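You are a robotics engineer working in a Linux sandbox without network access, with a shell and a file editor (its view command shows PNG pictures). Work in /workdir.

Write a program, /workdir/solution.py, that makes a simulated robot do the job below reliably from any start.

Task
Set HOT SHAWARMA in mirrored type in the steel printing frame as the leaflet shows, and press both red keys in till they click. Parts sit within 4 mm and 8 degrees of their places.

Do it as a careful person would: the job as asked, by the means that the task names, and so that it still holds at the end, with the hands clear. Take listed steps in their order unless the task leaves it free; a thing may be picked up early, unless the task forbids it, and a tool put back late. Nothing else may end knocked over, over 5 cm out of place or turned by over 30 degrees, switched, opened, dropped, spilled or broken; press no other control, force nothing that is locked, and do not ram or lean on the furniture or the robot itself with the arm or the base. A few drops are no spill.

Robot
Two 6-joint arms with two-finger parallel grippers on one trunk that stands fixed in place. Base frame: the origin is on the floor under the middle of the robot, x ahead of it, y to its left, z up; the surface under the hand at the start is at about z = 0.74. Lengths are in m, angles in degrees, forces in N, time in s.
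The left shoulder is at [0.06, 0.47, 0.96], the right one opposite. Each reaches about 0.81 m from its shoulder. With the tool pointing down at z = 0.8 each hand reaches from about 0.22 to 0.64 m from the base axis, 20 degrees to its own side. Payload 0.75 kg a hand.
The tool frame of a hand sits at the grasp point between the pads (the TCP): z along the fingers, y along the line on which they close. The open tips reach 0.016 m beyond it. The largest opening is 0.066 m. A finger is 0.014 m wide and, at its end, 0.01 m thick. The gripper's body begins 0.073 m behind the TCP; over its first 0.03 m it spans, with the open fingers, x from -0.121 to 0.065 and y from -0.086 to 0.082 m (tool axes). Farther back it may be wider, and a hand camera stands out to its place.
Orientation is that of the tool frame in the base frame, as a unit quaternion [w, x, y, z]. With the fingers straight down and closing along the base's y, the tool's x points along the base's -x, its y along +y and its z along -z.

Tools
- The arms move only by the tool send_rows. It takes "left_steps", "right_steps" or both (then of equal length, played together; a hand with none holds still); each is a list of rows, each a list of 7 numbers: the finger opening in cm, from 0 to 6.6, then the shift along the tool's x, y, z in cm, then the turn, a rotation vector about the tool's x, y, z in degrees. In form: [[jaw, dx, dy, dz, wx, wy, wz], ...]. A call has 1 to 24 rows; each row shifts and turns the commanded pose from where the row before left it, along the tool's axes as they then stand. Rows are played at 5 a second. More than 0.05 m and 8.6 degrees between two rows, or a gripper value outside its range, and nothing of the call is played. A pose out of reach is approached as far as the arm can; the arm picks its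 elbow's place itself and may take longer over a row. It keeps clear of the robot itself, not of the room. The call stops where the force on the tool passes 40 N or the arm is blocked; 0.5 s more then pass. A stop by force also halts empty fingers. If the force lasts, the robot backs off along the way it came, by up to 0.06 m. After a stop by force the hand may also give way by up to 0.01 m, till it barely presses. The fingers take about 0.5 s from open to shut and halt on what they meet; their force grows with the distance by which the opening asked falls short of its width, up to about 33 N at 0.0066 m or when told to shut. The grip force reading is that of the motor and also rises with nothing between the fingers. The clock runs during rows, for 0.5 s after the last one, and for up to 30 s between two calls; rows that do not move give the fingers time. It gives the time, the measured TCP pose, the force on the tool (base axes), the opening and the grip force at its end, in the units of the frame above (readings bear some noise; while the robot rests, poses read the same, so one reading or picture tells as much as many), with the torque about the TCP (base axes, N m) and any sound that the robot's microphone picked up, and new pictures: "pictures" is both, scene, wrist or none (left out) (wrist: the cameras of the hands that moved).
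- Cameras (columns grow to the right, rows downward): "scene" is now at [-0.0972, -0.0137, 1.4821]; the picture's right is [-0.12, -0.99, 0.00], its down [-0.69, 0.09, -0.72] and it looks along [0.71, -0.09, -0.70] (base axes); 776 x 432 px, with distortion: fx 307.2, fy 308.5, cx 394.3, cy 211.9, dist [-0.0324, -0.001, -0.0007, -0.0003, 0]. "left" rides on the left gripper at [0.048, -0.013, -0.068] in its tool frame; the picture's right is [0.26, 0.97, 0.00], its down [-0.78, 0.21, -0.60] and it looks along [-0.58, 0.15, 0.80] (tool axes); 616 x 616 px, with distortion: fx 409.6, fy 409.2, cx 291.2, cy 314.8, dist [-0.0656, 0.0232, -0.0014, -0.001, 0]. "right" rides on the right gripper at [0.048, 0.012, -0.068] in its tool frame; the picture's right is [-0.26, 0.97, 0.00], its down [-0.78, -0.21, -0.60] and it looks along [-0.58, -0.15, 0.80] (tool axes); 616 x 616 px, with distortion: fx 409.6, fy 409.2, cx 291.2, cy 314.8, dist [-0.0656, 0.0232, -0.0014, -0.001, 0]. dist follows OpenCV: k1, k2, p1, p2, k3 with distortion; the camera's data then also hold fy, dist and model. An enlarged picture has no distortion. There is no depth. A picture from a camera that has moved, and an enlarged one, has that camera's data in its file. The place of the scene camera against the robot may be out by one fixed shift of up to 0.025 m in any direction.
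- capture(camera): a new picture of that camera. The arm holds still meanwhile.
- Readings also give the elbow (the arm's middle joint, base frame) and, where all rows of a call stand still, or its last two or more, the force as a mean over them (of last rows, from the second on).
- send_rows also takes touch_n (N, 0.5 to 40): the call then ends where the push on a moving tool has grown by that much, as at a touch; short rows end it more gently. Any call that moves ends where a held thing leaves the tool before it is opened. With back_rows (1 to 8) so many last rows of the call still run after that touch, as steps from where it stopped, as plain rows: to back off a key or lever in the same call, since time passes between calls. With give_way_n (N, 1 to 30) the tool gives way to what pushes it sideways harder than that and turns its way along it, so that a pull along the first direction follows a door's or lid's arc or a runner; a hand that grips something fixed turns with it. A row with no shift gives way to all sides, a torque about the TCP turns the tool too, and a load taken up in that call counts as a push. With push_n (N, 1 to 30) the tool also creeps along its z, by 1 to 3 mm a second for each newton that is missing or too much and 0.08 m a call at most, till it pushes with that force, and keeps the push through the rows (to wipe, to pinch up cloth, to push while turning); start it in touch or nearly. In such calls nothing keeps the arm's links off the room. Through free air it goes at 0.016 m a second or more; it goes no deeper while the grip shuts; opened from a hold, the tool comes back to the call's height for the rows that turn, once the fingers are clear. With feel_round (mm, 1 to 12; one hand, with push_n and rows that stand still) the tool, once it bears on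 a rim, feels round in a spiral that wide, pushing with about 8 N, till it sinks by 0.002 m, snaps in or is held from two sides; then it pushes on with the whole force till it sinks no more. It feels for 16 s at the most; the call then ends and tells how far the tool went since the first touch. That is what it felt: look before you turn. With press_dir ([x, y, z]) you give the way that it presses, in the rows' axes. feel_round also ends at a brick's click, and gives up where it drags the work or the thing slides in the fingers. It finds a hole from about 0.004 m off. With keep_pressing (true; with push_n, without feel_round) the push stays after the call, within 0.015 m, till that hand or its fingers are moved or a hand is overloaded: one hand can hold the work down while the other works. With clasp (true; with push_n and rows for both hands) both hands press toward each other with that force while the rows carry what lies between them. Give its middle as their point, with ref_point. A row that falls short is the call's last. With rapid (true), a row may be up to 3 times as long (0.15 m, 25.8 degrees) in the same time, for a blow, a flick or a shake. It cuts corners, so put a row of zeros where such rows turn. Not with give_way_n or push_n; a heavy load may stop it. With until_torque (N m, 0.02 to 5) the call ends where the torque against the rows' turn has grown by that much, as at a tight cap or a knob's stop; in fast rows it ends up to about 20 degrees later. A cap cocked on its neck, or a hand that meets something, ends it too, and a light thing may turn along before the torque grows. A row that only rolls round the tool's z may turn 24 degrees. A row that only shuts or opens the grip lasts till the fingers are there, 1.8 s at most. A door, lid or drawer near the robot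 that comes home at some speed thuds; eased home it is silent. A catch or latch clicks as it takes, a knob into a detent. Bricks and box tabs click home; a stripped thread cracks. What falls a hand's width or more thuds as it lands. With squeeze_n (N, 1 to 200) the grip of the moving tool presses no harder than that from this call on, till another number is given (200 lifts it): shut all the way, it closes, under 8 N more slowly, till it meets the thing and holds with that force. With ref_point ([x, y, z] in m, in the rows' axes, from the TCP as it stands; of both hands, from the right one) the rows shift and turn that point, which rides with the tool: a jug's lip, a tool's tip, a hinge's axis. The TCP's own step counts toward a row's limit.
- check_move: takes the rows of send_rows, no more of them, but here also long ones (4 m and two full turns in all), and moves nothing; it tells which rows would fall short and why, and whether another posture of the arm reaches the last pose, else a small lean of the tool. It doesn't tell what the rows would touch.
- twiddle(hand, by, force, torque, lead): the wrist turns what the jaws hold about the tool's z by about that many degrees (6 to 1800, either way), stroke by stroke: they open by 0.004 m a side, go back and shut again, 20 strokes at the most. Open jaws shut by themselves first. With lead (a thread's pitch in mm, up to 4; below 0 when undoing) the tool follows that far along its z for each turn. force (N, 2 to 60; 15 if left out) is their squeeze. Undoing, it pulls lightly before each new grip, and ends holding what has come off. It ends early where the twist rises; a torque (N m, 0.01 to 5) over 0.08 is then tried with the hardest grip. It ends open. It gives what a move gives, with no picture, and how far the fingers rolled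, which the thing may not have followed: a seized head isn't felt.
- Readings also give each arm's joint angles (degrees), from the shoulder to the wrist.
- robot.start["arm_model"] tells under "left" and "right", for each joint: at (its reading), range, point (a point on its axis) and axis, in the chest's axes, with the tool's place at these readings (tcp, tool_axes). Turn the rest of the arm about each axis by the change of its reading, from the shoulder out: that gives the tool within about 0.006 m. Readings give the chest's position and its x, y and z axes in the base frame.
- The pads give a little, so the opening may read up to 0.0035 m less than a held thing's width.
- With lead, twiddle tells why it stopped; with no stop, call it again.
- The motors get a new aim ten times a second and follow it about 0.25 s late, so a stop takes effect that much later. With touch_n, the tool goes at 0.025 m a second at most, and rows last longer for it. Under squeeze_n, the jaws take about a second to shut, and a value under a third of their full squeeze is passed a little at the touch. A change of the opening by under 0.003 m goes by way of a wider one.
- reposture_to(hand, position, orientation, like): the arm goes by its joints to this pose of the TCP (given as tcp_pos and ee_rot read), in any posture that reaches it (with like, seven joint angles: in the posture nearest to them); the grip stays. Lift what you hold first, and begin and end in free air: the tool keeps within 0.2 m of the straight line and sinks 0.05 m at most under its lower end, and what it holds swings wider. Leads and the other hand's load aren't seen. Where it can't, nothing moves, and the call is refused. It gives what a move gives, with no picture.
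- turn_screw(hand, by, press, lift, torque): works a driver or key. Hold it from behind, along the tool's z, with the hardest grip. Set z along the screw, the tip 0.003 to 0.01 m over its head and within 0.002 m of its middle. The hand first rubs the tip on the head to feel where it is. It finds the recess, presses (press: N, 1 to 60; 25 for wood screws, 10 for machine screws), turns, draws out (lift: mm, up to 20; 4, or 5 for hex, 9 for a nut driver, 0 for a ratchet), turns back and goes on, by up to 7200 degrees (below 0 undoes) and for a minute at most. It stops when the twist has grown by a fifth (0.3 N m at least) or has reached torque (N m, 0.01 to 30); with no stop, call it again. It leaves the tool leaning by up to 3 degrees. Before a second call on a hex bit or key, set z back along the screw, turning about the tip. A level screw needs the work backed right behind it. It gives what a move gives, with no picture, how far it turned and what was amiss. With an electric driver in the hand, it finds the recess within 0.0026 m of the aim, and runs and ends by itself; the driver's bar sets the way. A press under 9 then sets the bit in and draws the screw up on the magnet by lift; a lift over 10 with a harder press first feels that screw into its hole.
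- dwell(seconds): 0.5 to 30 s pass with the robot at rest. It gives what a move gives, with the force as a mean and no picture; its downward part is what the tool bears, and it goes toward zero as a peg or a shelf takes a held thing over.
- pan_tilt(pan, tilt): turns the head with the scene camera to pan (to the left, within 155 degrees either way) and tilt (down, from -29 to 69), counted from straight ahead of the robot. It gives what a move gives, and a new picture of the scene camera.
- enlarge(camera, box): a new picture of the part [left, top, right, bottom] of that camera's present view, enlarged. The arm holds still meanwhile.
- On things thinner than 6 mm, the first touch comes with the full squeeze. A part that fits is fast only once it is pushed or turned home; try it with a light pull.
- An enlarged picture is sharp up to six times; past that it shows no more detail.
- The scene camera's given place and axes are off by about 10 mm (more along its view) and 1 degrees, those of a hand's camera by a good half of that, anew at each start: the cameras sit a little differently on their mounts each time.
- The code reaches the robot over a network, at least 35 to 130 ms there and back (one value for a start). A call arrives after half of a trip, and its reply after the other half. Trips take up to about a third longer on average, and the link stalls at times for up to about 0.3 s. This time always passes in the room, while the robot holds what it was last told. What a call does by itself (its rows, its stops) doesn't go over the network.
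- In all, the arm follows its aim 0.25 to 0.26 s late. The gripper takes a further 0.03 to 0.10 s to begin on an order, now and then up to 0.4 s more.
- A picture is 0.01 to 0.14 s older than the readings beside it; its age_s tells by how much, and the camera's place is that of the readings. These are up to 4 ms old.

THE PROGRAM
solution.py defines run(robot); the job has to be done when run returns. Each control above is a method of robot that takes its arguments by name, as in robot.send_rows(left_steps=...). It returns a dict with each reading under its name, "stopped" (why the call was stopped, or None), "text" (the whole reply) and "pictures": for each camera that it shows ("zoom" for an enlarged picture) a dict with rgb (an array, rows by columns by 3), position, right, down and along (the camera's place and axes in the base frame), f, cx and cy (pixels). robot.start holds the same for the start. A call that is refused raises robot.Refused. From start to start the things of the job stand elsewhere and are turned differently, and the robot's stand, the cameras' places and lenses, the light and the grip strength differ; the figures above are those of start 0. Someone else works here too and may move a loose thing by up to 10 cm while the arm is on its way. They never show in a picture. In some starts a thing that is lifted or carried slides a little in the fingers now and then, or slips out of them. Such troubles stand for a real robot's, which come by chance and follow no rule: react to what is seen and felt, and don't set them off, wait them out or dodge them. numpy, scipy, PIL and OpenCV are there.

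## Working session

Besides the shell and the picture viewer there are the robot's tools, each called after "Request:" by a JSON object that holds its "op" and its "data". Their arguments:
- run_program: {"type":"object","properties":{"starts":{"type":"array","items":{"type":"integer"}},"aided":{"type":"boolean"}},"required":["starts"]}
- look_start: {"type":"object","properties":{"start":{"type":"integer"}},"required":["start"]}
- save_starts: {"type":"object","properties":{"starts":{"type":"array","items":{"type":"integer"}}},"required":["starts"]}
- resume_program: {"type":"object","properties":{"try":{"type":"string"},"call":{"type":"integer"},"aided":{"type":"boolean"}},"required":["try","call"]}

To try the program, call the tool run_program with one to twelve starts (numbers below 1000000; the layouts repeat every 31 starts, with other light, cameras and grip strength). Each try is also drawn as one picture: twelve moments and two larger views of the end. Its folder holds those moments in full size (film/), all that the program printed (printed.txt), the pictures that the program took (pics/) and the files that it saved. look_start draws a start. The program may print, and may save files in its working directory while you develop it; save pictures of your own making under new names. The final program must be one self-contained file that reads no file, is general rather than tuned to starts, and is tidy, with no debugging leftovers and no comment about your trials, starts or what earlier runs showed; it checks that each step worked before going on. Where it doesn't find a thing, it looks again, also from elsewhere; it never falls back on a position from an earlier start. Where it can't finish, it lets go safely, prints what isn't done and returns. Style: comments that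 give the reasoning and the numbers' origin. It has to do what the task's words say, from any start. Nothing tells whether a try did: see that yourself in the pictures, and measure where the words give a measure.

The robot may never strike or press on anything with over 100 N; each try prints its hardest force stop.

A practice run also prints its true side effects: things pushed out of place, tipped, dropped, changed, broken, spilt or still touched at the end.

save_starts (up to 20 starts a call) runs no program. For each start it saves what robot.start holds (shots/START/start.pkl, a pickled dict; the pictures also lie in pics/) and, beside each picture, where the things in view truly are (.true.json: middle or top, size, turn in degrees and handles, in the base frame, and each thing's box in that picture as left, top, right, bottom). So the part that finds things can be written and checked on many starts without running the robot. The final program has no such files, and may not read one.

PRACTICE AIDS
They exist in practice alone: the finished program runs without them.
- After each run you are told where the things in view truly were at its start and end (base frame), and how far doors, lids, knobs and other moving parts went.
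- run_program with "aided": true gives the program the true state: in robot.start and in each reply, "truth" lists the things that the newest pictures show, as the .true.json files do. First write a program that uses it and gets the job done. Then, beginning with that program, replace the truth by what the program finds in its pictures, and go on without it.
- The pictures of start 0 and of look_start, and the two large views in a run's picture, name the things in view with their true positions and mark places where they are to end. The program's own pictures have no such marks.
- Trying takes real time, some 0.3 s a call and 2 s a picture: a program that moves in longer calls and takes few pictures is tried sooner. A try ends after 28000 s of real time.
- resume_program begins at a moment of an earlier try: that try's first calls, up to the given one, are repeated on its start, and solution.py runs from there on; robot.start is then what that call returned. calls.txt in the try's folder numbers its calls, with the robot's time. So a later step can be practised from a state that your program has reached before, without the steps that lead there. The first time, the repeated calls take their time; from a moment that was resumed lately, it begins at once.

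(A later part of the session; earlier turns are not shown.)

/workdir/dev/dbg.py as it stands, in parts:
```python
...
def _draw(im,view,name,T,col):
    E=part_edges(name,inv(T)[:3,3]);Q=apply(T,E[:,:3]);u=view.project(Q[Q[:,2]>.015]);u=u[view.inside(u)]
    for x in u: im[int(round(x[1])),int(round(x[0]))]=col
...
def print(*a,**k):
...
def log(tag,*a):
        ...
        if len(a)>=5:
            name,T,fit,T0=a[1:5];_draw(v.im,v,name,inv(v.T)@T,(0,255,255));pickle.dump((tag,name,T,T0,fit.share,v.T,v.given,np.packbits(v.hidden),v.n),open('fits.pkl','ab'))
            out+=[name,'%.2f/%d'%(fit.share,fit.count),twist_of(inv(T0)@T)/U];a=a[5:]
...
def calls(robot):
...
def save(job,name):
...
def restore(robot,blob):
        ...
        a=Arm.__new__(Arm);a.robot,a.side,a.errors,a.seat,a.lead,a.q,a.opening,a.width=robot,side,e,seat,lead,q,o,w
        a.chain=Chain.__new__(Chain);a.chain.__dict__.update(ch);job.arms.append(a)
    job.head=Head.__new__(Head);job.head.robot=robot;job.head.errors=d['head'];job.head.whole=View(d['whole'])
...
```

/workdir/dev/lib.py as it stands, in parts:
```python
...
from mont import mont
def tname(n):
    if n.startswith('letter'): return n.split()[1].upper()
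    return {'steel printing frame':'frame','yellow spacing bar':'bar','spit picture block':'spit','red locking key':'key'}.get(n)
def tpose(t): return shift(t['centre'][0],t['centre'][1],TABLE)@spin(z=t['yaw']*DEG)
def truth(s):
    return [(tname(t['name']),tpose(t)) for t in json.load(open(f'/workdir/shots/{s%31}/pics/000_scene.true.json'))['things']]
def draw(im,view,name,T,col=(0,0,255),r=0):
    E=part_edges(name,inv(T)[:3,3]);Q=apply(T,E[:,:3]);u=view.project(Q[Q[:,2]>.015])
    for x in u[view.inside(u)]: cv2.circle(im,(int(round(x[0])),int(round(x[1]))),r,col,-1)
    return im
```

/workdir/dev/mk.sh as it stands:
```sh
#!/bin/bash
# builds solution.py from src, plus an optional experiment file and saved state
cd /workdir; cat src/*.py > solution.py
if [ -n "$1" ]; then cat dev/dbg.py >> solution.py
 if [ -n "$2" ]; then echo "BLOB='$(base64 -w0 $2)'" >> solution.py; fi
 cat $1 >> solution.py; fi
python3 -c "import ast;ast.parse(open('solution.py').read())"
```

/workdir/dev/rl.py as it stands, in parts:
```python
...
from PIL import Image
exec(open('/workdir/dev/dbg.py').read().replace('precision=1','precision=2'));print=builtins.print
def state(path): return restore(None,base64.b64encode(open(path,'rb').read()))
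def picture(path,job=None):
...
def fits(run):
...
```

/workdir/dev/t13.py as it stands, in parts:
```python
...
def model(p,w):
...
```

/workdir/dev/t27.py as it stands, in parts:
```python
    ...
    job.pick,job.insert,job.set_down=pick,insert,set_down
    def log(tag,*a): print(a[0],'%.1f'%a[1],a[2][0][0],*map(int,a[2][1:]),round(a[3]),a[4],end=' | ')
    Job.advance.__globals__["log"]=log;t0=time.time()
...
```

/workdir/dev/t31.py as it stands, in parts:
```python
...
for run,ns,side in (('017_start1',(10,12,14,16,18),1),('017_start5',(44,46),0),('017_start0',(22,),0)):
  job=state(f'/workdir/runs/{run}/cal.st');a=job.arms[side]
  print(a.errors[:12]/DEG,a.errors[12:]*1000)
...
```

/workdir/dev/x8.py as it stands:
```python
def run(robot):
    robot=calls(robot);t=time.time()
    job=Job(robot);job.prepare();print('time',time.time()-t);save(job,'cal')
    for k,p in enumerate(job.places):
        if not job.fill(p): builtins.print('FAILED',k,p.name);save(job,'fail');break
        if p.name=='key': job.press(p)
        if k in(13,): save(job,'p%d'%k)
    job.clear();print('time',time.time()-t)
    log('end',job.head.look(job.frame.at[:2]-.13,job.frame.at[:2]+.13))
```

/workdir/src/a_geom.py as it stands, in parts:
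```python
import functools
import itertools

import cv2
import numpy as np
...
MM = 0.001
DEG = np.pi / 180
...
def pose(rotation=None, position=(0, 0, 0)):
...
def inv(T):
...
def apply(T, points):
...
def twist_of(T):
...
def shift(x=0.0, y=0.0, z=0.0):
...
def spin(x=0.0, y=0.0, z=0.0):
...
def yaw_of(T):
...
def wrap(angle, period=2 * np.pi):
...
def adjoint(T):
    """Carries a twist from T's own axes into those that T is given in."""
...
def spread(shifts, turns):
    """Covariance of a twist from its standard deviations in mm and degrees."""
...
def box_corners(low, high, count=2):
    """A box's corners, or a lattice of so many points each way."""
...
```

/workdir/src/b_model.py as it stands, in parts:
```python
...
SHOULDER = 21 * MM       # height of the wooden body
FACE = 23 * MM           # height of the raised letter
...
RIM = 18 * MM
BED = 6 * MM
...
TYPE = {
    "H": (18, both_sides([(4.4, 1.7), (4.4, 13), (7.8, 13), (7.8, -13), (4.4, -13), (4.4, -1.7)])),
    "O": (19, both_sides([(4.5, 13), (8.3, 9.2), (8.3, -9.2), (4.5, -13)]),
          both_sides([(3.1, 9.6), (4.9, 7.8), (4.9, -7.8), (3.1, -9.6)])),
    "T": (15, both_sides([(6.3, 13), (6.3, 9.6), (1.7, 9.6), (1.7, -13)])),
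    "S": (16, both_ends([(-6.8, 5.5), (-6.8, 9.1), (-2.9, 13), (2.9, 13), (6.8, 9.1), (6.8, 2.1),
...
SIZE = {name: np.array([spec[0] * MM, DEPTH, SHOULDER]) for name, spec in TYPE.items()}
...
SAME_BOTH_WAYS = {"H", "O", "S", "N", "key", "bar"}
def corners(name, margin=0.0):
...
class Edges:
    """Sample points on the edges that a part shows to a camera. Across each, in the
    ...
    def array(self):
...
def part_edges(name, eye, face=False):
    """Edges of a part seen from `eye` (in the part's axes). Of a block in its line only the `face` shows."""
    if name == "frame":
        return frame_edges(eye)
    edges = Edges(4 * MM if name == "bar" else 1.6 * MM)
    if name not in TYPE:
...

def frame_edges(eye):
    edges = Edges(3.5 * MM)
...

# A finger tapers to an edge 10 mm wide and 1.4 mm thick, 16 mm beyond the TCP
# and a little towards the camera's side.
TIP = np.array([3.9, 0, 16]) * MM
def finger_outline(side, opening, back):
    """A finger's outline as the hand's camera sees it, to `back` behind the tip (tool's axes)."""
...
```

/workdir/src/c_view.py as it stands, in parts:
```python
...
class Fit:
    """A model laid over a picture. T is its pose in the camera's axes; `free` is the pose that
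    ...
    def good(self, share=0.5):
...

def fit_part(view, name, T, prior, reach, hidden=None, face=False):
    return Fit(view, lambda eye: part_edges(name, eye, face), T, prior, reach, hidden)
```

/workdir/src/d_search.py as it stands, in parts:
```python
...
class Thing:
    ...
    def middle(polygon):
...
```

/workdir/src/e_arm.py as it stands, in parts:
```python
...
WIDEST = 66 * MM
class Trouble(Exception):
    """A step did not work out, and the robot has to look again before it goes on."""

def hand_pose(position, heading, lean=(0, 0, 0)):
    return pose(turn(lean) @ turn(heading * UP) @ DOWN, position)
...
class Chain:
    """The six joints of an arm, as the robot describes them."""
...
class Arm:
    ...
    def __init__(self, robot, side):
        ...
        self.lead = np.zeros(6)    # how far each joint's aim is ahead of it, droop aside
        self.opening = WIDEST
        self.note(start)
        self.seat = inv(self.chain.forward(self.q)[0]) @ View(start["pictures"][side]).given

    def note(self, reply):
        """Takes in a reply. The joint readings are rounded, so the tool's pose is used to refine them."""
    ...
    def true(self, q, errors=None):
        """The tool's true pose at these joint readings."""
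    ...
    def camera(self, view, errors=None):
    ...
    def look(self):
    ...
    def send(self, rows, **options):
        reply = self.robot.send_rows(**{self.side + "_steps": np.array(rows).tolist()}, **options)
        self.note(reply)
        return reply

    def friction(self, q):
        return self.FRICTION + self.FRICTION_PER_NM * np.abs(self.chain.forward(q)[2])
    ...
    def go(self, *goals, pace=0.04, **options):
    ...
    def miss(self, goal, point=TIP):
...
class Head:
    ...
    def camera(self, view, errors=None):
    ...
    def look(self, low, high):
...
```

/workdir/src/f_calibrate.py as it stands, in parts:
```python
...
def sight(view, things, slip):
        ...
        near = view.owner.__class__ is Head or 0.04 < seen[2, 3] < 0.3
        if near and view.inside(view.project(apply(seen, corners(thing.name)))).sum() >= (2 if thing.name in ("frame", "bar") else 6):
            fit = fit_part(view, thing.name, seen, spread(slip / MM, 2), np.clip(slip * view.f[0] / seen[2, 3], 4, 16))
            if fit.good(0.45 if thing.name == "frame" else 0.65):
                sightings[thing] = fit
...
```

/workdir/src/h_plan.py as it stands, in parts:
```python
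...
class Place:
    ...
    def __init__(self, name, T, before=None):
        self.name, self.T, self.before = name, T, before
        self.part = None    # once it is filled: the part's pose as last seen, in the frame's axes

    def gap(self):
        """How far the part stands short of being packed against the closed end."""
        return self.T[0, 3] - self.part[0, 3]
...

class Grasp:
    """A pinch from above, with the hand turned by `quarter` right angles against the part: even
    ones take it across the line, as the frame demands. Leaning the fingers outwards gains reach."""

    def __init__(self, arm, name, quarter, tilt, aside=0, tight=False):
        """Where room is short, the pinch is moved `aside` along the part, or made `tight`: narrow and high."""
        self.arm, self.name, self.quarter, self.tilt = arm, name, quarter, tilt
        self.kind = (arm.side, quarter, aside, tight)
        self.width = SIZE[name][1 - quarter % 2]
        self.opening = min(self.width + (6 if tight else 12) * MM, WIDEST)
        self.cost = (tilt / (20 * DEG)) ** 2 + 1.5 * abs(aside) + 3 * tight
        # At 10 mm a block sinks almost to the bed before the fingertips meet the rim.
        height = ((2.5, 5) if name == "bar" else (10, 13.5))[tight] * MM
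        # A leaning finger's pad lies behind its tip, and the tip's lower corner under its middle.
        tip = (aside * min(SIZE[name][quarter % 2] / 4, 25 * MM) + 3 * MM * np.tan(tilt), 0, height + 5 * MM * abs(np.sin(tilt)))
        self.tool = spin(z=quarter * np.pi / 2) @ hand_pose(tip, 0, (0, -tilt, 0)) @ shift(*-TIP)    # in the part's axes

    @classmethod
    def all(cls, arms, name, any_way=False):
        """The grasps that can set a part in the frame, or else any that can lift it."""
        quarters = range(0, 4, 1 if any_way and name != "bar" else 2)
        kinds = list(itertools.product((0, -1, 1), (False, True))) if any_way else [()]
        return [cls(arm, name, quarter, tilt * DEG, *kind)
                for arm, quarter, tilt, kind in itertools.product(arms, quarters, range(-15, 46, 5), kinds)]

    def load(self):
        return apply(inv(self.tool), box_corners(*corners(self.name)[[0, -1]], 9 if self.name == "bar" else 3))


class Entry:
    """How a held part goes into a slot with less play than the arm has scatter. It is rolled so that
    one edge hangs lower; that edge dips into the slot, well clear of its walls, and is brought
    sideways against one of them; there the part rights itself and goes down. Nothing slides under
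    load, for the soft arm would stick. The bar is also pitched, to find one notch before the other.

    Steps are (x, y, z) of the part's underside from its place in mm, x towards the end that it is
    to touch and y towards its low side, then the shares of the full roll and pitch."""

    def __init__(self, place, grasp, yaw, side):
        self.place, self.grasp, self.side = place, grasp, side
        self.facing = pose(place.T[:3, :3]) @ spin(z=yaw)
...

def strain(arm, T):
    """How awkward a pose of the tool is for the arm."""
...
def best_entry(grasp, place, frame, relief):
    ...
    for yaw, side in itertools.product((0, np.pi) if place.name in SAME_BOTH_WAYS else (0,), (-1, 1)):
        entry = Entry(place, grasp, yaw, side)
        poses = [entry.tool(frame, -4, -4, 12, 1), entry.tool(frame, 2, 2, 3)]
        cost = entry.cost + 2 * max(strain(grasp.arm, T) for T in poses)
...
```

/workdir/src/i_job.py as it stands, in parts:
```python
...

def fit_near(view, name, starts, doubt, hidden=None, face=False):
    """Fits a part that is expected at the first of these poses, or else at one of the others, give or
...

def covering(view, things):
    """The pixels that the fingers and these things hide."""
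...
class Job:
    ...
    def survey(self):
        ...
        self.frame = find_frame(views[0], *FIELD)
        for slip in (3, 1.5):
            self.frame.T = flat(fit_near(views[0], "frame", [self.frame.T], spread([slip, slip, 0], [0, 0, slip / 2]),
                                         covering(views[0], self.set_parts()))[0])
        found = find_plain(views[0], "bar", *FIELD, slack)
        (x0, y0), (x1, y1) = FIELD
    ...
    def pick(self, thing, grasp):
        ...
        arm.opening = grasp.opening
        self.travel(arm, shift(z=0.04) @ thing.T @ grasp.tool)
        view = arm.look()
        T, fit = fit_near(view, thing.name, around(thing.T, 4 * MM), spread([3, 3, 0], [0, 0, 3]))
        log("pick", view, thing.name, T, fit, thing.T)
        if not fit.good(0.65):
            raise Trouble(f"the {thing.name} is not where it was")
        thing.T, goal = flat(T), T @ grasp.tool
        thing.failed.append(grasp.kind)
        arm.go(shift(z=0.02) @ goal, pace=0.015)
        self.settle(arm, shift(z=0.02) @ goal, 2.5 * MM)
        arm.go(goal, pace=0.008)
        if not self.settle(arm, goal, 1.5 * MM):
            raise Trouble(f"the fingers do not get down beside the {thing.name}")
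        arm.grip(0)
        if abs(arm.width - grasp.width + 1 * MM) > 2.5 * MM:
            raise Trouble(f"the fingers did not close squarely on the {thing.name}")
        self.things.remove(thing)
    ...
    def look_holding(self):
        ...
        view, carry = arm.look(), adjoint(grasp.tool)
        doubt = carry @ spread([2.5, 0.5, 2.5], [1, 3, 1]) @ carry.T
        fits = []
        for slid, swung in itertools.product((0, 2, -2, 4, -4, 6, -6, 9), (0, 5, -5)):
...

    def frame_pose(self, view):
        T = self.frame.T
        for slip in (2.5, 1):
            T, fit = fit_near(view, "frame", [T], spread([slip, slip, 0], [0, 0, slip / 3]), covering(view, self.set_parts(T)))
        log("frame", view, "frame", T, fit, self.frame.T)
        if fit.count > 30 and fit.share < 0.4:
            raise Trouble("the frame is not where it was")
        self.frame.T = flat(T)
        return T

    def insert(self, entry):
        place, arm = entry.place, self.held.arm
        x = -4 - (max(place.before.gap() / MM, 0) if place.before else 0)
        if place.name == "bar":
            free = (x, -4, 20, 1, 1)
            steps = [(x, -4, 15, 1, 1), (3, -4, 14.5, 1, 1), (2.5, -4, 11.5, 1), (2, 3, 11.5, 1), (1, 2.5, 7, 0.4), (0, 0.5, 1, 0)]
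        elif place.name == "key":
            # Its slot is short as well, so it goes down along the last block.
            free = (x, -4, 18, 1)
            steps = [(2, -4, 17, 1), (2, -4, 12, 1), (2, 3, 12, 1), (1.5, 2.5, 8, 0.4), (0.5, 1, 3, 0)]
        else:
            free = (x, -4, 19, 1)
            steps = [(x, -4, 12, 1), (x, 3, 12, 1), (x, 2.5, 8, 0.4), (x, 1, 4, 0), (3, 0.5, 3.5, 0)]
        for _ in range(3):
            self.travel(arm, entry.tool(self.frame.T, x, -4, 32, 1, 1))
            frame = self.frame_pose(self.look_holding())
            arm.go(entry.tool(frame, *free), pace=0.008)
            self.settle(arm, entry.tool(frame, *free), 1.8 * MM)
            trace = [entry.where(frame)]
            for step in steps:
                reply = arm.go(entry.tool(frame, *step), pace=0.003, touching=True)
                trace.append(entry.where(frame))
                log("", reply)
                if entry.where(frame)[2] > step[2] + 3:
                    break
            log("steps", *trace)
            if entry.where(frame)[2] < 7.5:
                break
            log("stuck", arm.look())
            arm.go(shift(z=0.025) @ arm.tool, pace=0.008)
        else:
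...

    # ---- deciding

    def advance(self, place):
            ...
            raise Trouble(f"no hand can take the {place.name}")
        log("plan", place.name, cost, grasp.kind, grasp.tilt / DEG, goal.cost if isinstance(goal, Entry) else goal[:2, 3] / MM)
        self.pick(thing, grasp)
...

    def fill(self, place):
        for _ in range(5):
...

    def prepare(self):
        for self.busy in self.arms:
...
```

```bash
cd /workdir; python3 - <<'E'
def sub(f,a,b):
    s=open(f).read();assert s.count(a)==1,(f,a,s.count(a));open(f,'w').write(s.replace(a,b))
def between(f,a,b,new):
    s=open(f).read();i=s.index(a);j=s.index(b,i) if b else len(s);open(f,'w').write(s[:i]+new+s[j:])
b='src/b_model.py'
sub(b,'''# A finger tapers to an edge''','''def forme_edges(parts, eye):
    """Edges of the frame with these parts (name, pose) in it: what they leave in sight of it, and their faces."""
    edges, faces = frame_edges(eye), []
    for name, T in parts:
        points, near = apply(inv(T), edges[:, :3]), apply(inv(T), eye)
        entries = (corners(name, 1 * MM)[[0, -1], None] - points) / (near - points + 1e-9)
        edges = edges[np.maximum(entries.min(0).max(1), 0) > entries.max(0).min(1)]
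        if name in TYPE:
            face = part_edges(name, near, face=True)[::3]
            faces.append(np.c_[apply(T, face[:, :3]), face[:, 3:6] @ T[:3, :3].T, face[:, 6:9] @ T[:3, :3].T, face[:, 9]])
    return np.vstack([edges, *faces])


# A finger tapers to an edge''')
sub(b,'''    if name == "frame":
        return frame_edges(eye)
    edges = Edges(4''','''    edges = Edges(4''')
sub(b,'''def frame_edges(eye):''','''def model(name, face=False):
    return lambda eye: part_edges(name, eye, face)


def frame_edges(eye):''')
c='src/c_view.py'
between(c,'def fit_part(',None,'''def fit_part(view, name, T, prior, reach):
    return Fit(view, model(name), T, prior, reach)


def fit_near(view, edges_from, starts, doubt, enough=0.8):
    """Fits a model that is expected at the first of these poses, or else at one of the others, give or
    take `doubt`. The pose found includes what is left of the camera's error at this posture,
    which is just what the next short move has to allow for."""
    best = None
    for T in starts:
        seen = inv(view.T) @ T
        carry = adjoint(inv(seen))
        reach = np.clip(1.2 * np.sqrt(doubt[0, 0]) * view.f[0] / max(seen[2, 3], 0.1), 4, 16)
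        fit = Fit(view, edges_from, seen, doubt + carry @ spread(1, 0.3) @ carry.T, reach)
        if best is None or fit.good(best.share):
            best = fit
        if best.good(enough):
            break
    return view.T @ best.T, best


def around(T, step):
    return [T @ shift(x * step, y * step) for x, y in itertools.product((0, 1, -1), repeat=2)]
''')
f='src/f_calibrate.py'
sub(f,'''(2 if thing.name in ("frame", "bar") else 6)''','''(2 if thing.name == "bar" else 6)''')
sub(f,'''fit.good(0.45 if thing.name == "frame" else 0.65)''','''fit.good(0.65)''')
e='src/e_arm.py'
sub(e,'''        self.opening = WIDEST
        self.note(start)''','''        self.opening = WIDEST
        self.clicks = 0
        self.note(start)''')
sub(e,'''        self.note(reply)
        return reply
''','''        self.note(reply)
        self.clicks += bool(re.search("heard:.*(snap|click)", reply["text"]))
        return reply
''')
sub('src/a_geom.py','import itertools\n','import itertools\nimport re\n')
h='src/h_plan.py'
between(h,'class Grasp:','def strain(','''class Grasp:
    """A pinch from above, with the hand turned by `quarter` right angles against the part: even
    ones take it across the line, as the frame demands. A `tilt` in the plane of the pads gains reach,
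    and a `roll` across it some more. Where room is short, the pinch is moved `aside` along
    the part, or made `tight`: narrow and high."""

    def __init__(self, arm, name, quarter, tilt, aside=0, tight=False, roll=0.0):
        self.arm, self.name, self.quarter, self.tilt, self.roll = arm, name, quarter, tilt, roll
        self.kind = (arm.side, quarter, aside, tight, np.sign(roll))
        self.width = SIZE[name][1 - quarter % 2]
        self.opening = min(self.width + (6 if tight else 12) * MM + 6 * MM * abs(roll), WIDEST)
        self.cost = (tilt / (20 * DEG)) ** 2 + 1.5 * abs(aside) + 3 * tight + abs(roll) / (4 * DEG)
        # Held at 11 mm, a block sinks almost to the bed before the fingertips meet the rim.
        height = ((2.5, 5) if name == "bar" else (11, 13.5))[tight] * MM
        # A leaning finger's pad lies behind its tip, and the tip's lower corner under its middle.
        tip = (aside * min(SIZE[name][quarter % 2] / 4, 25 * MM) + 3 * MM * np.tan(tilt), 0, height + 4 * MM * abs(np.sin(tilt)))
        self.tool = (spin(z=quarter * np.pi / 2) @ shift(*tip) @ spin(x=roll)
                     @ hand_pose((0, 0, 0), 0, (0, -tilt, 0)) @ shift(*-TIP))    # in the part's axes

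    @classmethod
    def all(cls, arms, name, any_way=False):
        """The grasps that can set a part in the frame, or else any that can lift it."""
        quarters = range(0, 4, 1 if any_way and name != "bar" else 2)
        kinds = list(itertools.product((0, -1, 1), (False, True))) if any_way else [()]
        if any_way and name != "bar":
            kinds += [(aside, False, roll * DEG) for aside in (0, -1) for roll in (-20, -10, 10, 20)]
        return [cls(arm, name, quarter, tilt * DEG, *kind)
                for arm, quarter, tilt, kind in itertools.product(arms, quarters, range(-15, 46, 5), kinds)]

    def load(self):
        return apply(inv(self.tool), box_corners(*corners(self.name)[[0, -1]], 9 if self.name == "bar" else 3))

    def finger_sides(self):
        """Points along both edges of a finger, from its tip up, in the part's axes."""
        return apply(self.tool, np.vstack([finger_outline(1, 0, back * MM)[[0, -1]] for back in range(20)]))


class Entry:
    """How a held part goes into a slot with less play than the arm has scatter. It is rolled so that
    one edge hangs lower; that edge dips into the slot, well clear of its walls, and is brought
    sideways against one of them; there the part goes down and rights itself. Little slides under
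    load, for the soft arm would stick. The bar is also pitched, to find one notch before the other.

    Steps are (x, y, z) of the part's underside from its place in mm, x towards the end that it is
    to touch and y towards its low side, then the shares of the full roll and pitch. A step of 3 mm
    in x or y feels for a wall; later steps count from where that was met."""

    def __init__(self, place, grasp, yaw, side):
        self.place, self.grasp, self.side = place, grasp, side
        self.facing = pose(place.T[:3, :3]) @ spin(z=yaw)
        bar = place.name == "bar"
        self.end = -np.sign((self.facing @ grasp.tool)[0, 0]) if bar else 1    # of the bar, the end in view
        self.roll, self.pitch = (15 * DEG, 2 * DEG) if bar else (11 * DEG, 0)
        # Pushing against the loose bar widens the slot.
        self.cost = 3.0 * (side * place.T[1, 3] > 0) + (grasp.tilt / (14 * DEG)) ** 2
        # Fingers that lean over the block before would pinch that one too.
        fingers = apply(self.facing, grasp.finger_sides())
        beside = fingers[fingers[:, 2] + self.last_height() * MM < SHOULDER + MM, 0]
        overhang = beside.max(initial=0) - SIZE[place.name][0] / 2 if place.before else 0
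        self.cost += np.interp(overhang / MM, (0.6, 2, 2.1), (0, 5, np.inf))

    def last_height(self):
        """How high the part still is when the fingertips are 2 mm over the rim."""
        tips = self.grasp.finger_sides()[:, 2].min()
        return 1.5 if self.place.name == "bar" else max((RIM - BED - tips) / MM + 2, 1.5)

    def steps(self):
        """The rim stands 12 mm over the bed; the low edge hangs 3 mm under the middle, the bar's 2 mm."""
        x, z = -4 - (max(self.place.before.gap() / MM, 0) if self.place.before else 0), self.last_height()
        if self.place.name == "bar":
            return [(x, -4, 20, 1, 1), (x, -4, 14, 1, 1), (3, -4, 14, 1, 1), (0.5, -4, 11, 1, 0), (0, 3, 11, 1, 0),
                    (-0.3, 0, 8, 0.75, 0), (-0.6, 0, z, 0, 0)]
        if self.place.name == "key":
            # Its slot is short as well, so it goes down along the last block.
            return [(x, -4, 18, 1, 0), (3, -4, 17, 1, 0), (0.5, -4, 11, 1, 0), (0, 3, 11, 1, 0),
                    (-0.3, 0, 7, 0.8, 0), (-0.8, 0, z, 0, 0)]
        return [(x, -4, 19, 1, 0), (x, -4, 11, 1, 0), (x, 3, 11, 1, 0), (x, 0, max(z, 7), 0.8, 0), (x, 0, z, 0, 0), (3, 0, z, 0, 0)]

    def tool(self, frame, x, y, z, rolled=0, pitched=0):
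        return (frame @ shift(*self.place.T[:3, 3]) @ shift(self.end * x * MM, self.side * y * MM, z * MM)
                @ spin(x=-self.side * self.roll * rolled) @ spin(y=self.end * self.pitch * pitched) @ self.facing @ self.grasp.tool)

    def where(self, frame):
        part = inv(frame) @ self.grasp.arm.tool @ inv(self.grasp.tool)
        return (part[:3, 3] - self.place.T[:3, 3]) * (self.end, self.side, 1) / MM


''')
sub(h,'''        entry = Entry(place, grasp, yaw, side)
        poses''','''        entry = Entry(place, grasp, yaw, side)
        poses''')
j='src/i_job.py'
between(j,'def fit_near(','def covering(','')
sub(j,'''        for slip in (3, 1.5):
            self.frame.T = flat(fit_near(views[0], "frame", [self.frame.T], spread([slip, slip, 0], [0, 0, slip / 2]),
                                         covering(views[0], self.set_parts()))[0])
''','''        self.frame_pose(self.head.look(self.frame.at[:2] - 0.13, self.frame.at[:2] + 0.13))
''')
sub(j,'''        self.travel(arm, shift(z=0.04) @ thing.T @ grasp.tool)
        view = arm.look()
        T, fit = fit_near(view, thing.name, around(thing.T, 4 * MM), spread([3, 3, 0], [0, 0, 3]))
''','''        thing.failed.append(grasp.kind)
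        self.travel(arm, shift(z=0.025) @ thing.T @ grasp.tool @ shift(z=-0.015))
        view = arm.look()
        T, fit = fit_near(view, model(thing.name), around(thing.T, 4 * MM), spread([3, 3, 0], [0, 0, 3]))
''')
sub(j,'''        if not fit.good(0.65):
            raise Trouble(f"the {thing.name} is not where''','''        if not fit.good(0.55):
            raise Trouble(f"the {thing.name} is not where''')
sub(j,'''        thing.T, goal = flat(T), T @ grasp.tool
        thing.failed.append(grasp.kind)
''','''        thing.T, goal = flat(T), T @ grasp.tool
''')
sub(j,'''        if not self.settle(arm, goal, 1.5 * MM):
''','''        if not self.settle(arm, goal, 1.5 * MM):
            log("miss", arm.miss(goal) / MM, arm.force, arm.q / DEG)
''')
sub(j,'''        if abs(arm.width - grasp.width + 1 * MM) > 2.5 * MM:
''','''        log("grip", (arm.width - grasp.width) / MM) if grasp.roll or abs(arm.width - grasp.width + 1 * MM) > 1 * MM else 0
        # The pads give by about 1 mm; a rolled hand holds the part by two opposite edges.
        if not -3.5 * MM < arm.width - grasp.width < 1.5 * MM + 15 * MM * abs(grasp.roll):
''')
sub(j,'''        doubt = carry @ spread([2.5, 0.5, 2.5], [1, 3, 1]) @ carry.T
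''','''        doubt = carry @ spread([2.5, 0.5, 2.5], [1 + abs(grasp.roll) / DEG / 2, 3, 1]) @ carry.T
''')
between(j,'    def frame_pose(self, view):','    # ---- deciding','''    def frame_pose(self, view):
        edges = functools.partial(forme_edges, [(place.name, place.part) for place in self.places if place.part is not None])
        T = fit_near(view, edges, around(self.frame.T, 4 * MM), spread([2.5, 2.5, 0], [0, 0, 1]), 0.55)[0]
        T, fit = fit_near(view, edges, [T], spread([1, 1, 0], [0, 0, 0.3]))
        log("frame", view, edges, T, fit, self.frame.T)
        if not fit.good(0.4):
            raise Trouble("the frame is not where it was")
        self.frame.T = flat(T)
        return T

    def work_in(self, entry, frame):
        """Goes through the steps of an entry, and tells whether the part is in its slot."""
        arm, origin = entry.grasp.arm, np.zeros(5)
        free, *steps = entry.steps()
        arm.go(entry.tool(frame, *free), pace=0.008)
        self.settle(arm, entry.tool(frame, *free), 1.8 * MM)
        trace = [entry.where(frame)]
        for step in steps:
            feels, aim = np.array(step[:2]) == 3, origin + step
            # Friction holds the soft arm back: where it falls short it gets one more push.
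            for _ in range(2):
                log("", arm.go(entry.tool(frame, *aim), pace=0.003, touching=True))
                at = entry.where(frame)
                trace.append(at)
                short = np.r_[feels & (at[:2] < -1.2), at[2] > max(step[2] + 2, 8)]
                if not short.any():
                    break
                aim[:3] += short * (3, 3, -3)
            origin[:2] += feels * at[:2]
            if at[2] > max(step[2] + 3, 9):
                break
        log("steps", *trace)
        if at[2] > 9:
            # Off the walls first, or it would drag its neighbour up.
            arm.go(shift(z=1 * MM) @ entry.tool(frame, *(at - (1, 1, 0)), *step[3:]), shift(z=0.02) @ arm.tool, pace=0.005)
        return at[2] <= 9

    def insert(self, entry):
        place, arm = entry.place, self.held.arm
        for _ in range(5):
            self.travel(arm, shift(z=13 * MM) @ entry.tool(self.frame.T, *entry.steps()[0]))
            frame = self.frame_pose(self.look_holding())
            if entry.last_height() > 8:
                raise Trouble(f"the {place.name} has slid too far in the fingers")
            if self.work_in(entry, frame):
                break
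        else:
            raise Trouble(f"the {place.name} does not go into its place")
        place.part = shift(place.T[0, 3] + entry.end * entry.where(frame)[0] * MM, *place.T[1:3, 3]) @ entry.facing
        self.release()
        if place.name != "key":
            view = arm.look()
            if not self.sits(place, view, self.frame_pose(view)):
                raise Trouble(f"the {place.name} does not sit right")

    def sits(self, place, view, frame):
        """Whether the picture shows the part down in its place; notes where along the line it is."""
        starts = [frame @ shift(x * MM) @ place.part for x in (0, -2, 2, -5)]
        T, fit = fit_near(view, model(place.name, face=True), starts, spread([2, 0.5, 1.5], 1.5))
        off = twist_of(inv(place.part) @ inv(frame) @ T)
        log("placed", view, model(place.name, True), T, fit, frame @ shift(*place.T[:3, 3]) @ pose(place.part[:3, :3]))
        if fit.good(0.5) and place.name != "bar":
            place.part = place.part @ shift(off[0])
        return fit.good(0.5) and abs(off[2]) < 2.5 * MM

    def press(self, place):
        """Presses a key with the closed fingertips, on its half away from the type, which is 3 mm higher."""
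        top = shift(place.T[0, 3] - 3.5 * MM, place.T[1, 3], BED + SIZE["key"][2])
        relief, options = self.relief(), []
        for arm, quarter, tilt in itertools.product(self.arms, range(4), range(0, 21, 5)):
            hand = top @ spin(z=quarter * np.pi / 2) @ hand_pose((0, 0, 0), 0, (0, -tilt * DEG, 0)) @ shift(*-TIP)
            cost = (tilt / 10) ** 2 + 0.3 * (arm is not self.busy) + 0.5 * (quarter % 2 == 0) + 3 * place.failed.count((arm, quarter))
            options.append((cost + strain(arm, self.frame.T @ hand) + crowding(relief, self.frame.T @ hand), arm, quarter, hand))
        _, arm, quarter, hand = min(options, key=lambda o: o[0])
        place.failed.append((arm, quarter))
        arm.opening = 25 * MM
        self.travel(arm, shift(z=0.04) @ self.frame.T @ hand)
        T, clicks = self.frame_pose(arm.look()) @ hand, arm.clicks
        arm.opening = 3 * MM
        arm.go(shift(z=7 * MM) @ T, pace=0.008)
        self.settle(arm, shift(z=7 * MM) @ T, 1.2 * MM)
        # The arm yields by about 1 mm for each newton, so the last push is some 25 N.
        for depth in (-1, 2, 5, 9, 14, 20, 26):
            reply = arm.go(shift(z=-depth * MM) @ T, pace=0.003, touching=True)
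            log("press", arm.side, quarter, depth, arm.miss(T) / MM, arm.force, reply)
            if arm.clicks > clicks or arm.force[2] > 30:
                break
        arm.go(shift(z=0.03) @ T, pace=0.01)
        place.locked = arm.clicks > clicks
        if not place.locked:
            raise Trouble("a key does not click")

''')
sub(h,'''        self.part = None    # once it is filled: the part's pose as last seen, in the frame's axes
''','''        self.part = None    # once it is filled: the part's pose as last seen, in the frame's axes
        self.locked = False
        self.failed = []    # what has been tried on it in vain
''')
between(j,'    def fill(self, place):','    def prepare(self):','''    def inspect(self):
        """Looks the whole forme over with the scene camera."""
        self.clear()
        view = self.head.look(self.frame.at[:2] - 0.11, self.frame.at[:2] + 0.11)
        frame = self.frame_pose(view)
        return [place for place in self.places if place.name in TYPE and place.part is not None and not self.sits(place, view, frame)]

    def next_step(self):
        """Does what comes next, and tells whether there was anything."""
        empty = [place for place in self.places if place.part is None]
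        open_keys = [place for place in self.places if place.name == "key" and not place.locked]
        if empty:
            self.advance(empty[0])
        elif open_keys:
            if len(open_keys) == 2:
                log("amiss", [place.name for place in self.inspect()])
            self.press(open_keys[0])
        return bool(empty or open_keys)

    def work(self):
        troubled, patience = False, 0
        while patience < 8:
            done = sum((place.part is not None) + place.locked for place in self.places)
            try:
                if troubled:
                    self.recover()
                troubled = False
                if not self.next_step():
                    return True
            except Trouble as trouble:
                log("TROUBLE", str(trouble), self.busy and self.busy.tool[:3, 3] / MM)
                troubled = True
            patience = (patience + 1) * (done == sum((place.part is not None) + place.locked for place in self.places))

''')
sub(j,'grasp.kind, grasp.tilt / DEG,','grasp.kind[:4], grasp.tilt / DEG, grasp.roll / DEG,')
d='dev/dbg.py'
sub(d,"    E=part_edges(name,inv(T)[:3,3]);Q=","    E=(model(name) if isinstance(name,str) else name)(inv(T)[:3,3]);Q=")
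sub(d,"_draw(v.im,v,name,inv(v.T)@T,(0,255,255));","_draw(v.im,v,name,inv(v.T)@T,(0,255,255));name=name if isinstance(name,str) else name.__closure__[1].cell_contents if hasattr(name,'__closure__') else 'f';")
sub(d,"a.chain=Chain.__new__(Chain);a.chain.__dict__.update(ch);","a.clicks=0;a.chain=Chain.__new__(Chain);a.chain.__dict__.update(dict(lengths=np.array([.3062,.3]),lowest=8.78*DEG));a.chain.__dict__.update(ch);")
open('dev/x8.py','w').write('''def run(robot):
    robot=calls(robot);t=time.time()
    job=Job(robot);job.prepare();save(job,'cal')
    ok=job.work();builtins.print('DONE' if ok else 'FAILED',[p.name for p in job.places if p.part is None or p.name=='key' and not p.locked]);save(job,'end')
    log('amiss',[p.name for p in job.inspect()]);print('time',time.time()-t)
''')
E
cd dev; sed -i "s/round(a\[3\]),a\[4\]/round(a[3]),round(a[4]),a[5] if np.ndim(a[5]) else '%.1f'%a[5]/" t27.py; python3 t27.py
cat > t33.py <<'E'
from rl import *
# replays the frame fits of a run with the forme model
run=sys.argv[1];job=state(f'/workdir/runs/{run}/cal.st')
pics={}
for p in sorted(glob.glob(f'/workdir/runs/{run}/pics/*.json')):
    d=json.load(open(p))
    if 'position' in d: pics[tuple(np.round(d['position'],5))]=p.replace('.json','.png')
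def log(tag,v,n,T,fit,T0): print(tag,'%.2f/%d'%(fit.share,fit.count),(twist_of(inv(T0)@T)/U).round(1),end=' ')
Job.sits.__globals__['log']=log
k=0
for tag,name,T,T0,share,VT,given,hid,n in fits(run):
    if tag=='placed' and name!='key': job.places[k].part=job.places[k].T.copy();k+=1
    if tag=='frame':
        v=picture(pics[tuple(np.round(given[:3,3],5))]);v.T=VT;v.hidden=np.unpackbits(hid)[:v.hidden.size].reshape(v.hidden.shape)
        job.frame.T=T0;print(n,'old %.2f'%share,(twist_of(inv(T0)@T)/U).round(1),end=' ')
        try: job.frame_pose(v)
        except Trouble: print('TROUBLE',end='')
        print()
E
python3 t33.py 017_start5 | tail -32 | sed 's/  */ /g'
```

```text
bar 0.3 r 0 0 0 0 0 0.0 | spit 0.3 r 0 0 0 0 0 0.0 | H 0.3 r 0 0 0 0 0 0.0 | O 0.3 r 0 0 0 0 0 0.0 | T 0.3 r 2 0 0 0 0 0.0 | spit 5.9 l 0 0 0 25 0 3.2 | S 3.0 r 2 0 0 -15 0 1.1 | H 10.5 l 3 0 0 15 0 [290.  30.] | H 0.3 r 0 0 0 0 0 0.0 | A 0.3 r 2 0 0 0 0 0.0 | W 0.3 r 2 0 0 0 0 0.0 | A 4.1 r 0 0 0 -15 0 1.1 | R 16.6 l 1 1 1 -10 0 [310.  30.] | R 0.4 r 2 0 0 0 0 0.0 | M 0.6 r 2 0 0 0 0 0.0 | A 7.6 l 0 0 0 25 0 3.2 | key 0.3 r 0 0 0 0 0 0.0 | key 2.0 l 0 0 0 15 0 1.1 | 14.579272985458374
bar 2.0 r 0 0 0 10 0 0.5 | spit 0.5 l 2 0 0 0 0 0.0 | H 0.7 l 2 0 0 5 0 0.1 | O 0.3 l 0 0 0 0 0 0.0 | T 0.3 l 0 0 0 0 0 0.0 | spit 14.5 r 2 0 0 35 0 6.2 | S 0.3 r 0 0 0 0 0 0.0 | H 1.3 r 0 0 0 0 0 0.0 | A 0.5 r 2 0 0 5 0 0.1 | W 2.1 r 0 0 0 -5 0 0.1 | A 8.3 l 1 0 0 0 0 [490. 290.] | A 0.3 l 0 0 0 0 0 0.0 | R 8.3 r 2 0 0 10 0 3.5 | M 0.3 l 0 0 0 0 0 0.0 | A 9.2 l 2 0 0 25 0 3.2 | key 0.6 l 2 0 0 5 0 0.1 | key 3.9 l 2 0 0 20 0 2.0 | 15.046988248825073
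bar 1.5 r 0 0 0 -10 0 0.5 | spit 0.3 l 0 0 0 0 0 0.0 | H 2.9 l 2 0 0 15 0 1.1 | O 0.3 l 2 0 0 0 0 0.0 | T 11.1 r 2 0 0 20 0 [ 490. -130.] | T 1.8 r 2 0 0 -10 0 0.5 | spit 0.6 r 2 0 0 -5 0 0.1 | S 9.7 r 0 0 0 0 0 [290. -10.] | S 0.3 l 0 0 0 0 0 0.0 | H 10.9 r 0 0 0 15 0 [290. -10.] | H 0.3 l 0 0 0 0 0 0.0 | A 1.1 l 2 0 0 5 0 0.1 | W 13.6 r 3 0 0 25 0 [250. -50.] | W 1.3 l 2 0 0 0 0 0.0 | A 7.4 l 2 0 0 25 0 3.2 | R 0.3 l 2 0 0 0 0 0.0 | M 0.5 l 2 0 0 5 0 0.1 | A 11.3 r 0 0 0 30 0 4.6 | key 10.7 l 1 0 0 -5 0 [550. 250.] | key 2.3 l 0 0 0 10 0 0.8 | key 11.2 l 3 0 0 -10 0 [290. 250.] | key 1.9 l 0 0 0 10 0 0.8 | 24.51553201675415
37 old 1.00 [-0. -0.1 -1.1 0.4 0.1 0.2] frame 0.83/157 [ 0.5 -0.1 -1.1 0.2 0.1 0.2] 
39 old 0.93 [ 0.3 -0.5 -1.4 0.2 0.1 -0.2] frame 0.73/132 [ 0.7 -0.5 -1.4 -0. 0.1 -0.1] 
40 old 0.99 [-0.1 0.4 -1.3 0.3 0.1 0.2] frame 0.70/192 [ 0.2 0.4 -1.3 0.3 0. 0.1] 
42 old 0.94 [ 0.4 -0.1 -1.6 0.3 0.2 -0.1] frame 0.63/171 [ 1.2 -0.2 -1.5 0.1 0.1 -0.2] 
43 old 0.97 [ 0. 0.2 -1. 0.3 0.1 0.1] frame 0.72/219 [-0.6 0.1 -0.9 0.3 -0.1 -0. ] 
51 old 0.83 [ 0.3 -0.4 -0.9 -0.1 -0. -0.5] frame 0.64/208 [ 0.3 -0.4 -0.8 -0. -0. -0.6] 
52 old 0.86 [ 0.1 0.3 -1. 0.1 -0. 0.1] frame 0.64/259 [ 0.1 0.3 -0.8 0.2 -0.1 0. ] 
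54 old 0.52 [-0.9 0.6 -0.9 -0. 0. -0.1] frame 0.53/237 [-2.2 0.8 -1. -0.2 -0.2 -0.2] 
55 old 0.58 [ 0.5 0.1 -0.6 -0.2 0.2 0.1] frame 0.54/314 [ 0.4 0.2 -0. -0.2 -0.2 0.2] 
59 old 0.81 [-0.2 0.1 -0.8 -0.1 0. -0.1] frame 0.57/256 [-0.1 0.3 -0.3 -0.2 -0.3 -0. ] 
60 old 0.82 [-0.9 -0. -0.8 -0.1 0.1 0. ] frame 0.50/321 [-0.8 -0. -0.6 -0.1 -0.1 0. ] 
62 old 0.65 [-0.5 -0.3 -0.7 0.1 0.1 0.1] frame 0.51/238 [ 1.7 0. 0.1 -0.1 -0.1 0. ] 
63 old 0.81 [ 1.6 0.2 -0.5 -0.1 0.1 -0.1] frame 0.64/319 [ 2.5 0.3 0.3 -0.2 -0.2 0.1] 
65 old 1.00 [ 1.8 -1.8 -1.8 0.3 -0.2 -0. ] frame 0.78/162 [ 0.5 -0.9 0.4 0. -0.5 0.4] 
66 old 1.00 [-1.7 0.8 -0.2 0.2 -0.1 0. ] frame 0.74/243 [-1.7 1.1 0.8 -0.1 -0.3 0.3] 
72 old 0.94 [ 1.1 -2.7 -1.6 -0. 0. -0.5] frame 0.54/218 [-1. -2.9 0.6 -0.2 -0.1 0.2] 
73 old 0.85 [ 0.4 -0.4 -2.3 -0.3 -0. -0.3] frame 0.59/277 [-1.2 -0.1 -0.2 -0.2 -0.1 0.3] 
75 old 0.66 [-0.7 0.7 0.5 0.1 0.2 0.2] frame 0.64/221 [-0.8 1.8 0.2 0.2 0.2 0.7] 
76 old 0.81 [-0.7 0.2 -0.6 0. 0.2 0.1] frame 0.77/241 [ 0. 0.5 0.5 -0.1 -0.1 0.4] 
78 old 0.95 [ 0. -0.3 -1.3 -0. -0.2 0.2] frame 0.63/325 [ 0. -0.3 -0.7 -0.2 -0.1 0.2] 
79 old 0.82 [ 0.2 -0.4 -1.2 -0.3 -0.3 -0.3] frame 0.60/378 [ 0.4 -0.1 -0.5 -0.2 -0.1 0. ] 
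81 old 0.73 [-0.8 0.4 -1.7 0.1 -0.1 0.4] frame 0.62/154 [-1.2 0.1 -1.5 -0.1 -0.3 0.1] 
82 old 0.80 [-0.4 -0.2 -1.5 -0. -0.1 -0.2] frame 0.70/237 [-0.3 -0. -1.4 -0.2 -0.1 -0.1] 
84 old 0.61 [ 1.4 -0.5 -1. -0.1 0. -0.2] frame 0.52/399 [ 1.4 -0.5 -0.6 -0.3 0. -0.2] 
86 old 0.62 [ 0.1 -0. -0.9 -0.1 0.1 0. ] frame 0.51/395 [ 0.1 0. -0.6 -0.3 -0. 0. ] 
88 old 0.61 [-0.3 -0.3 -1.2 -0.1 0.1 -0. ] frame 0.52/400 [-0.3 -0.3 -0.9 -0.3 -0. -0. ] 
92 old 0.25 [ 0.3 -1.6 -0.7 -0.1 0.1 -0.6] frame 0.49/395 [ 0.4 -3.6 -0.6 -0.2 -0.1 -0.7] 
95 old 0.19 [ 0.4 1.3 0.5 -0. -0.2 -0.6] frame 0.47/395 [ 0.4 -3.8 -0.5 -0.2 -0.1 -0.7] 
98 old 0.63 [ 0.1 -3.4 -0.8 -0.2 0.1 -0.6] frame 0.46/384 [ 0.1 -3.4 -0.5 -0.2 -0. -0.6] 
100 old 0.62 [ 0.1 0.2 -1.1 -0.1 0.1 -0. ] frame 0.51/405 [ 0.1 0.1 -0.7 -0.3 -0.1 -0. ] 
102 old 0.60 [ 0.2 -0.3 -0.9 -0.2 0. -0.1] frame 0.48/408 [ 0.2 -0.2 -0.7 -0.3 -0. -0. ] 
106 old 0.21 [ 0.1 -0.1 0.4 -0. -0.1 -0.4] frame 0.48/393 [ 0.2 -3.6 -0.5 -0.2 -0. -0.5] 
```

```bash
cd /workdir; cut -c1-300 runs/017_start12/printed.txt | head; ls runs/017_start12 | grep -v jpg; python3 - <<'E'
def sub(f,a,b):
    s=open(f).read();assert s.count(a)==1,(f,a,s.count(a));open(f,'w').write(s.replace(a,b))
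sub('src/b_model.py','''        if name in TYPE:
            face = part_edges(name, near, face=True)[::3]''','''        if name in TYPE and near[2] - FACE > 0.7 * np.hypot(*near[:2]):    # seen flatly, a letter is all flanks
            face = part_edges(name, near, face=True)[::4]''')
sub('src/i_job.py','if not fit.good(0.4):','if not fit.good(0.35):')
s=open('dev/dbg.py').read()
s+='''
def tname(n):
    if n.startswith('letter'): return n.split()[1].upper()
    return {'steel printing frame':'frame','yellow spacing bar':'bar','spit picture block':'spit','red locking key':'key'}.get(n)
def judge(robot):
    r=robot.capture(camera='scene');t=r.get('truth')
    if not t: return
    t=t['things'] if isinstance(t,dict) else t
    P=[(tname(x['name']),shift(*x['centre'])@spin(z=x['yaw']*DEG)) for x in t]
    F=next(T for n,T in P if n=='frame')@shift(z=-.009);out=[]
    for p in leaflet():
        c=[inv(p.T)@inv(F)@T for n,T in P if n==p.name]
        if not c: out.append(p.name+' unseen');continue
        T=min(c,key=lambda T:np.linalg.norm(T[:2,3]));d=T[:3,3]/MM-(0,0,{'bar':6,'key':10}.get(p.name,12));a=wrap(yaw_of(T),np.pi if p.name in SAME_BOTH_WAYS else 2*np.pi)/DEG
        if abs(d).max()>2 or abs(a)>3: out.append('%s %s %.0f'%(p.name,d.round(1),a))
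    print('JUDGE',out)
'''
open('dev/dbg.py','w').write(s)
s=open('dev/x8.py').read()
open('dev/x8.py','w').write(s+'    judge(robot)\n')
E
python3 -c "
import json;print(json.load(open('/workdir/shots/0/pics/000_scene.true.json'))['things'][2])"
dev/mk.sh dev/x8.py
```

```text
cal.st
calls.txt
film
film.png
fits.pkl
log.txt
p13.st
pics
printed.txt
solution.py
{'name': 'spit picture block', 'centre': [0.553, -0.226, 0.752], 'size': [0.055, 0.03, 0.023], 'yaw': 56.0, 'tilt': 0, 'foot_top_z': [0.74, 0.763], 'box': [429, 224, 450, 241]}
```

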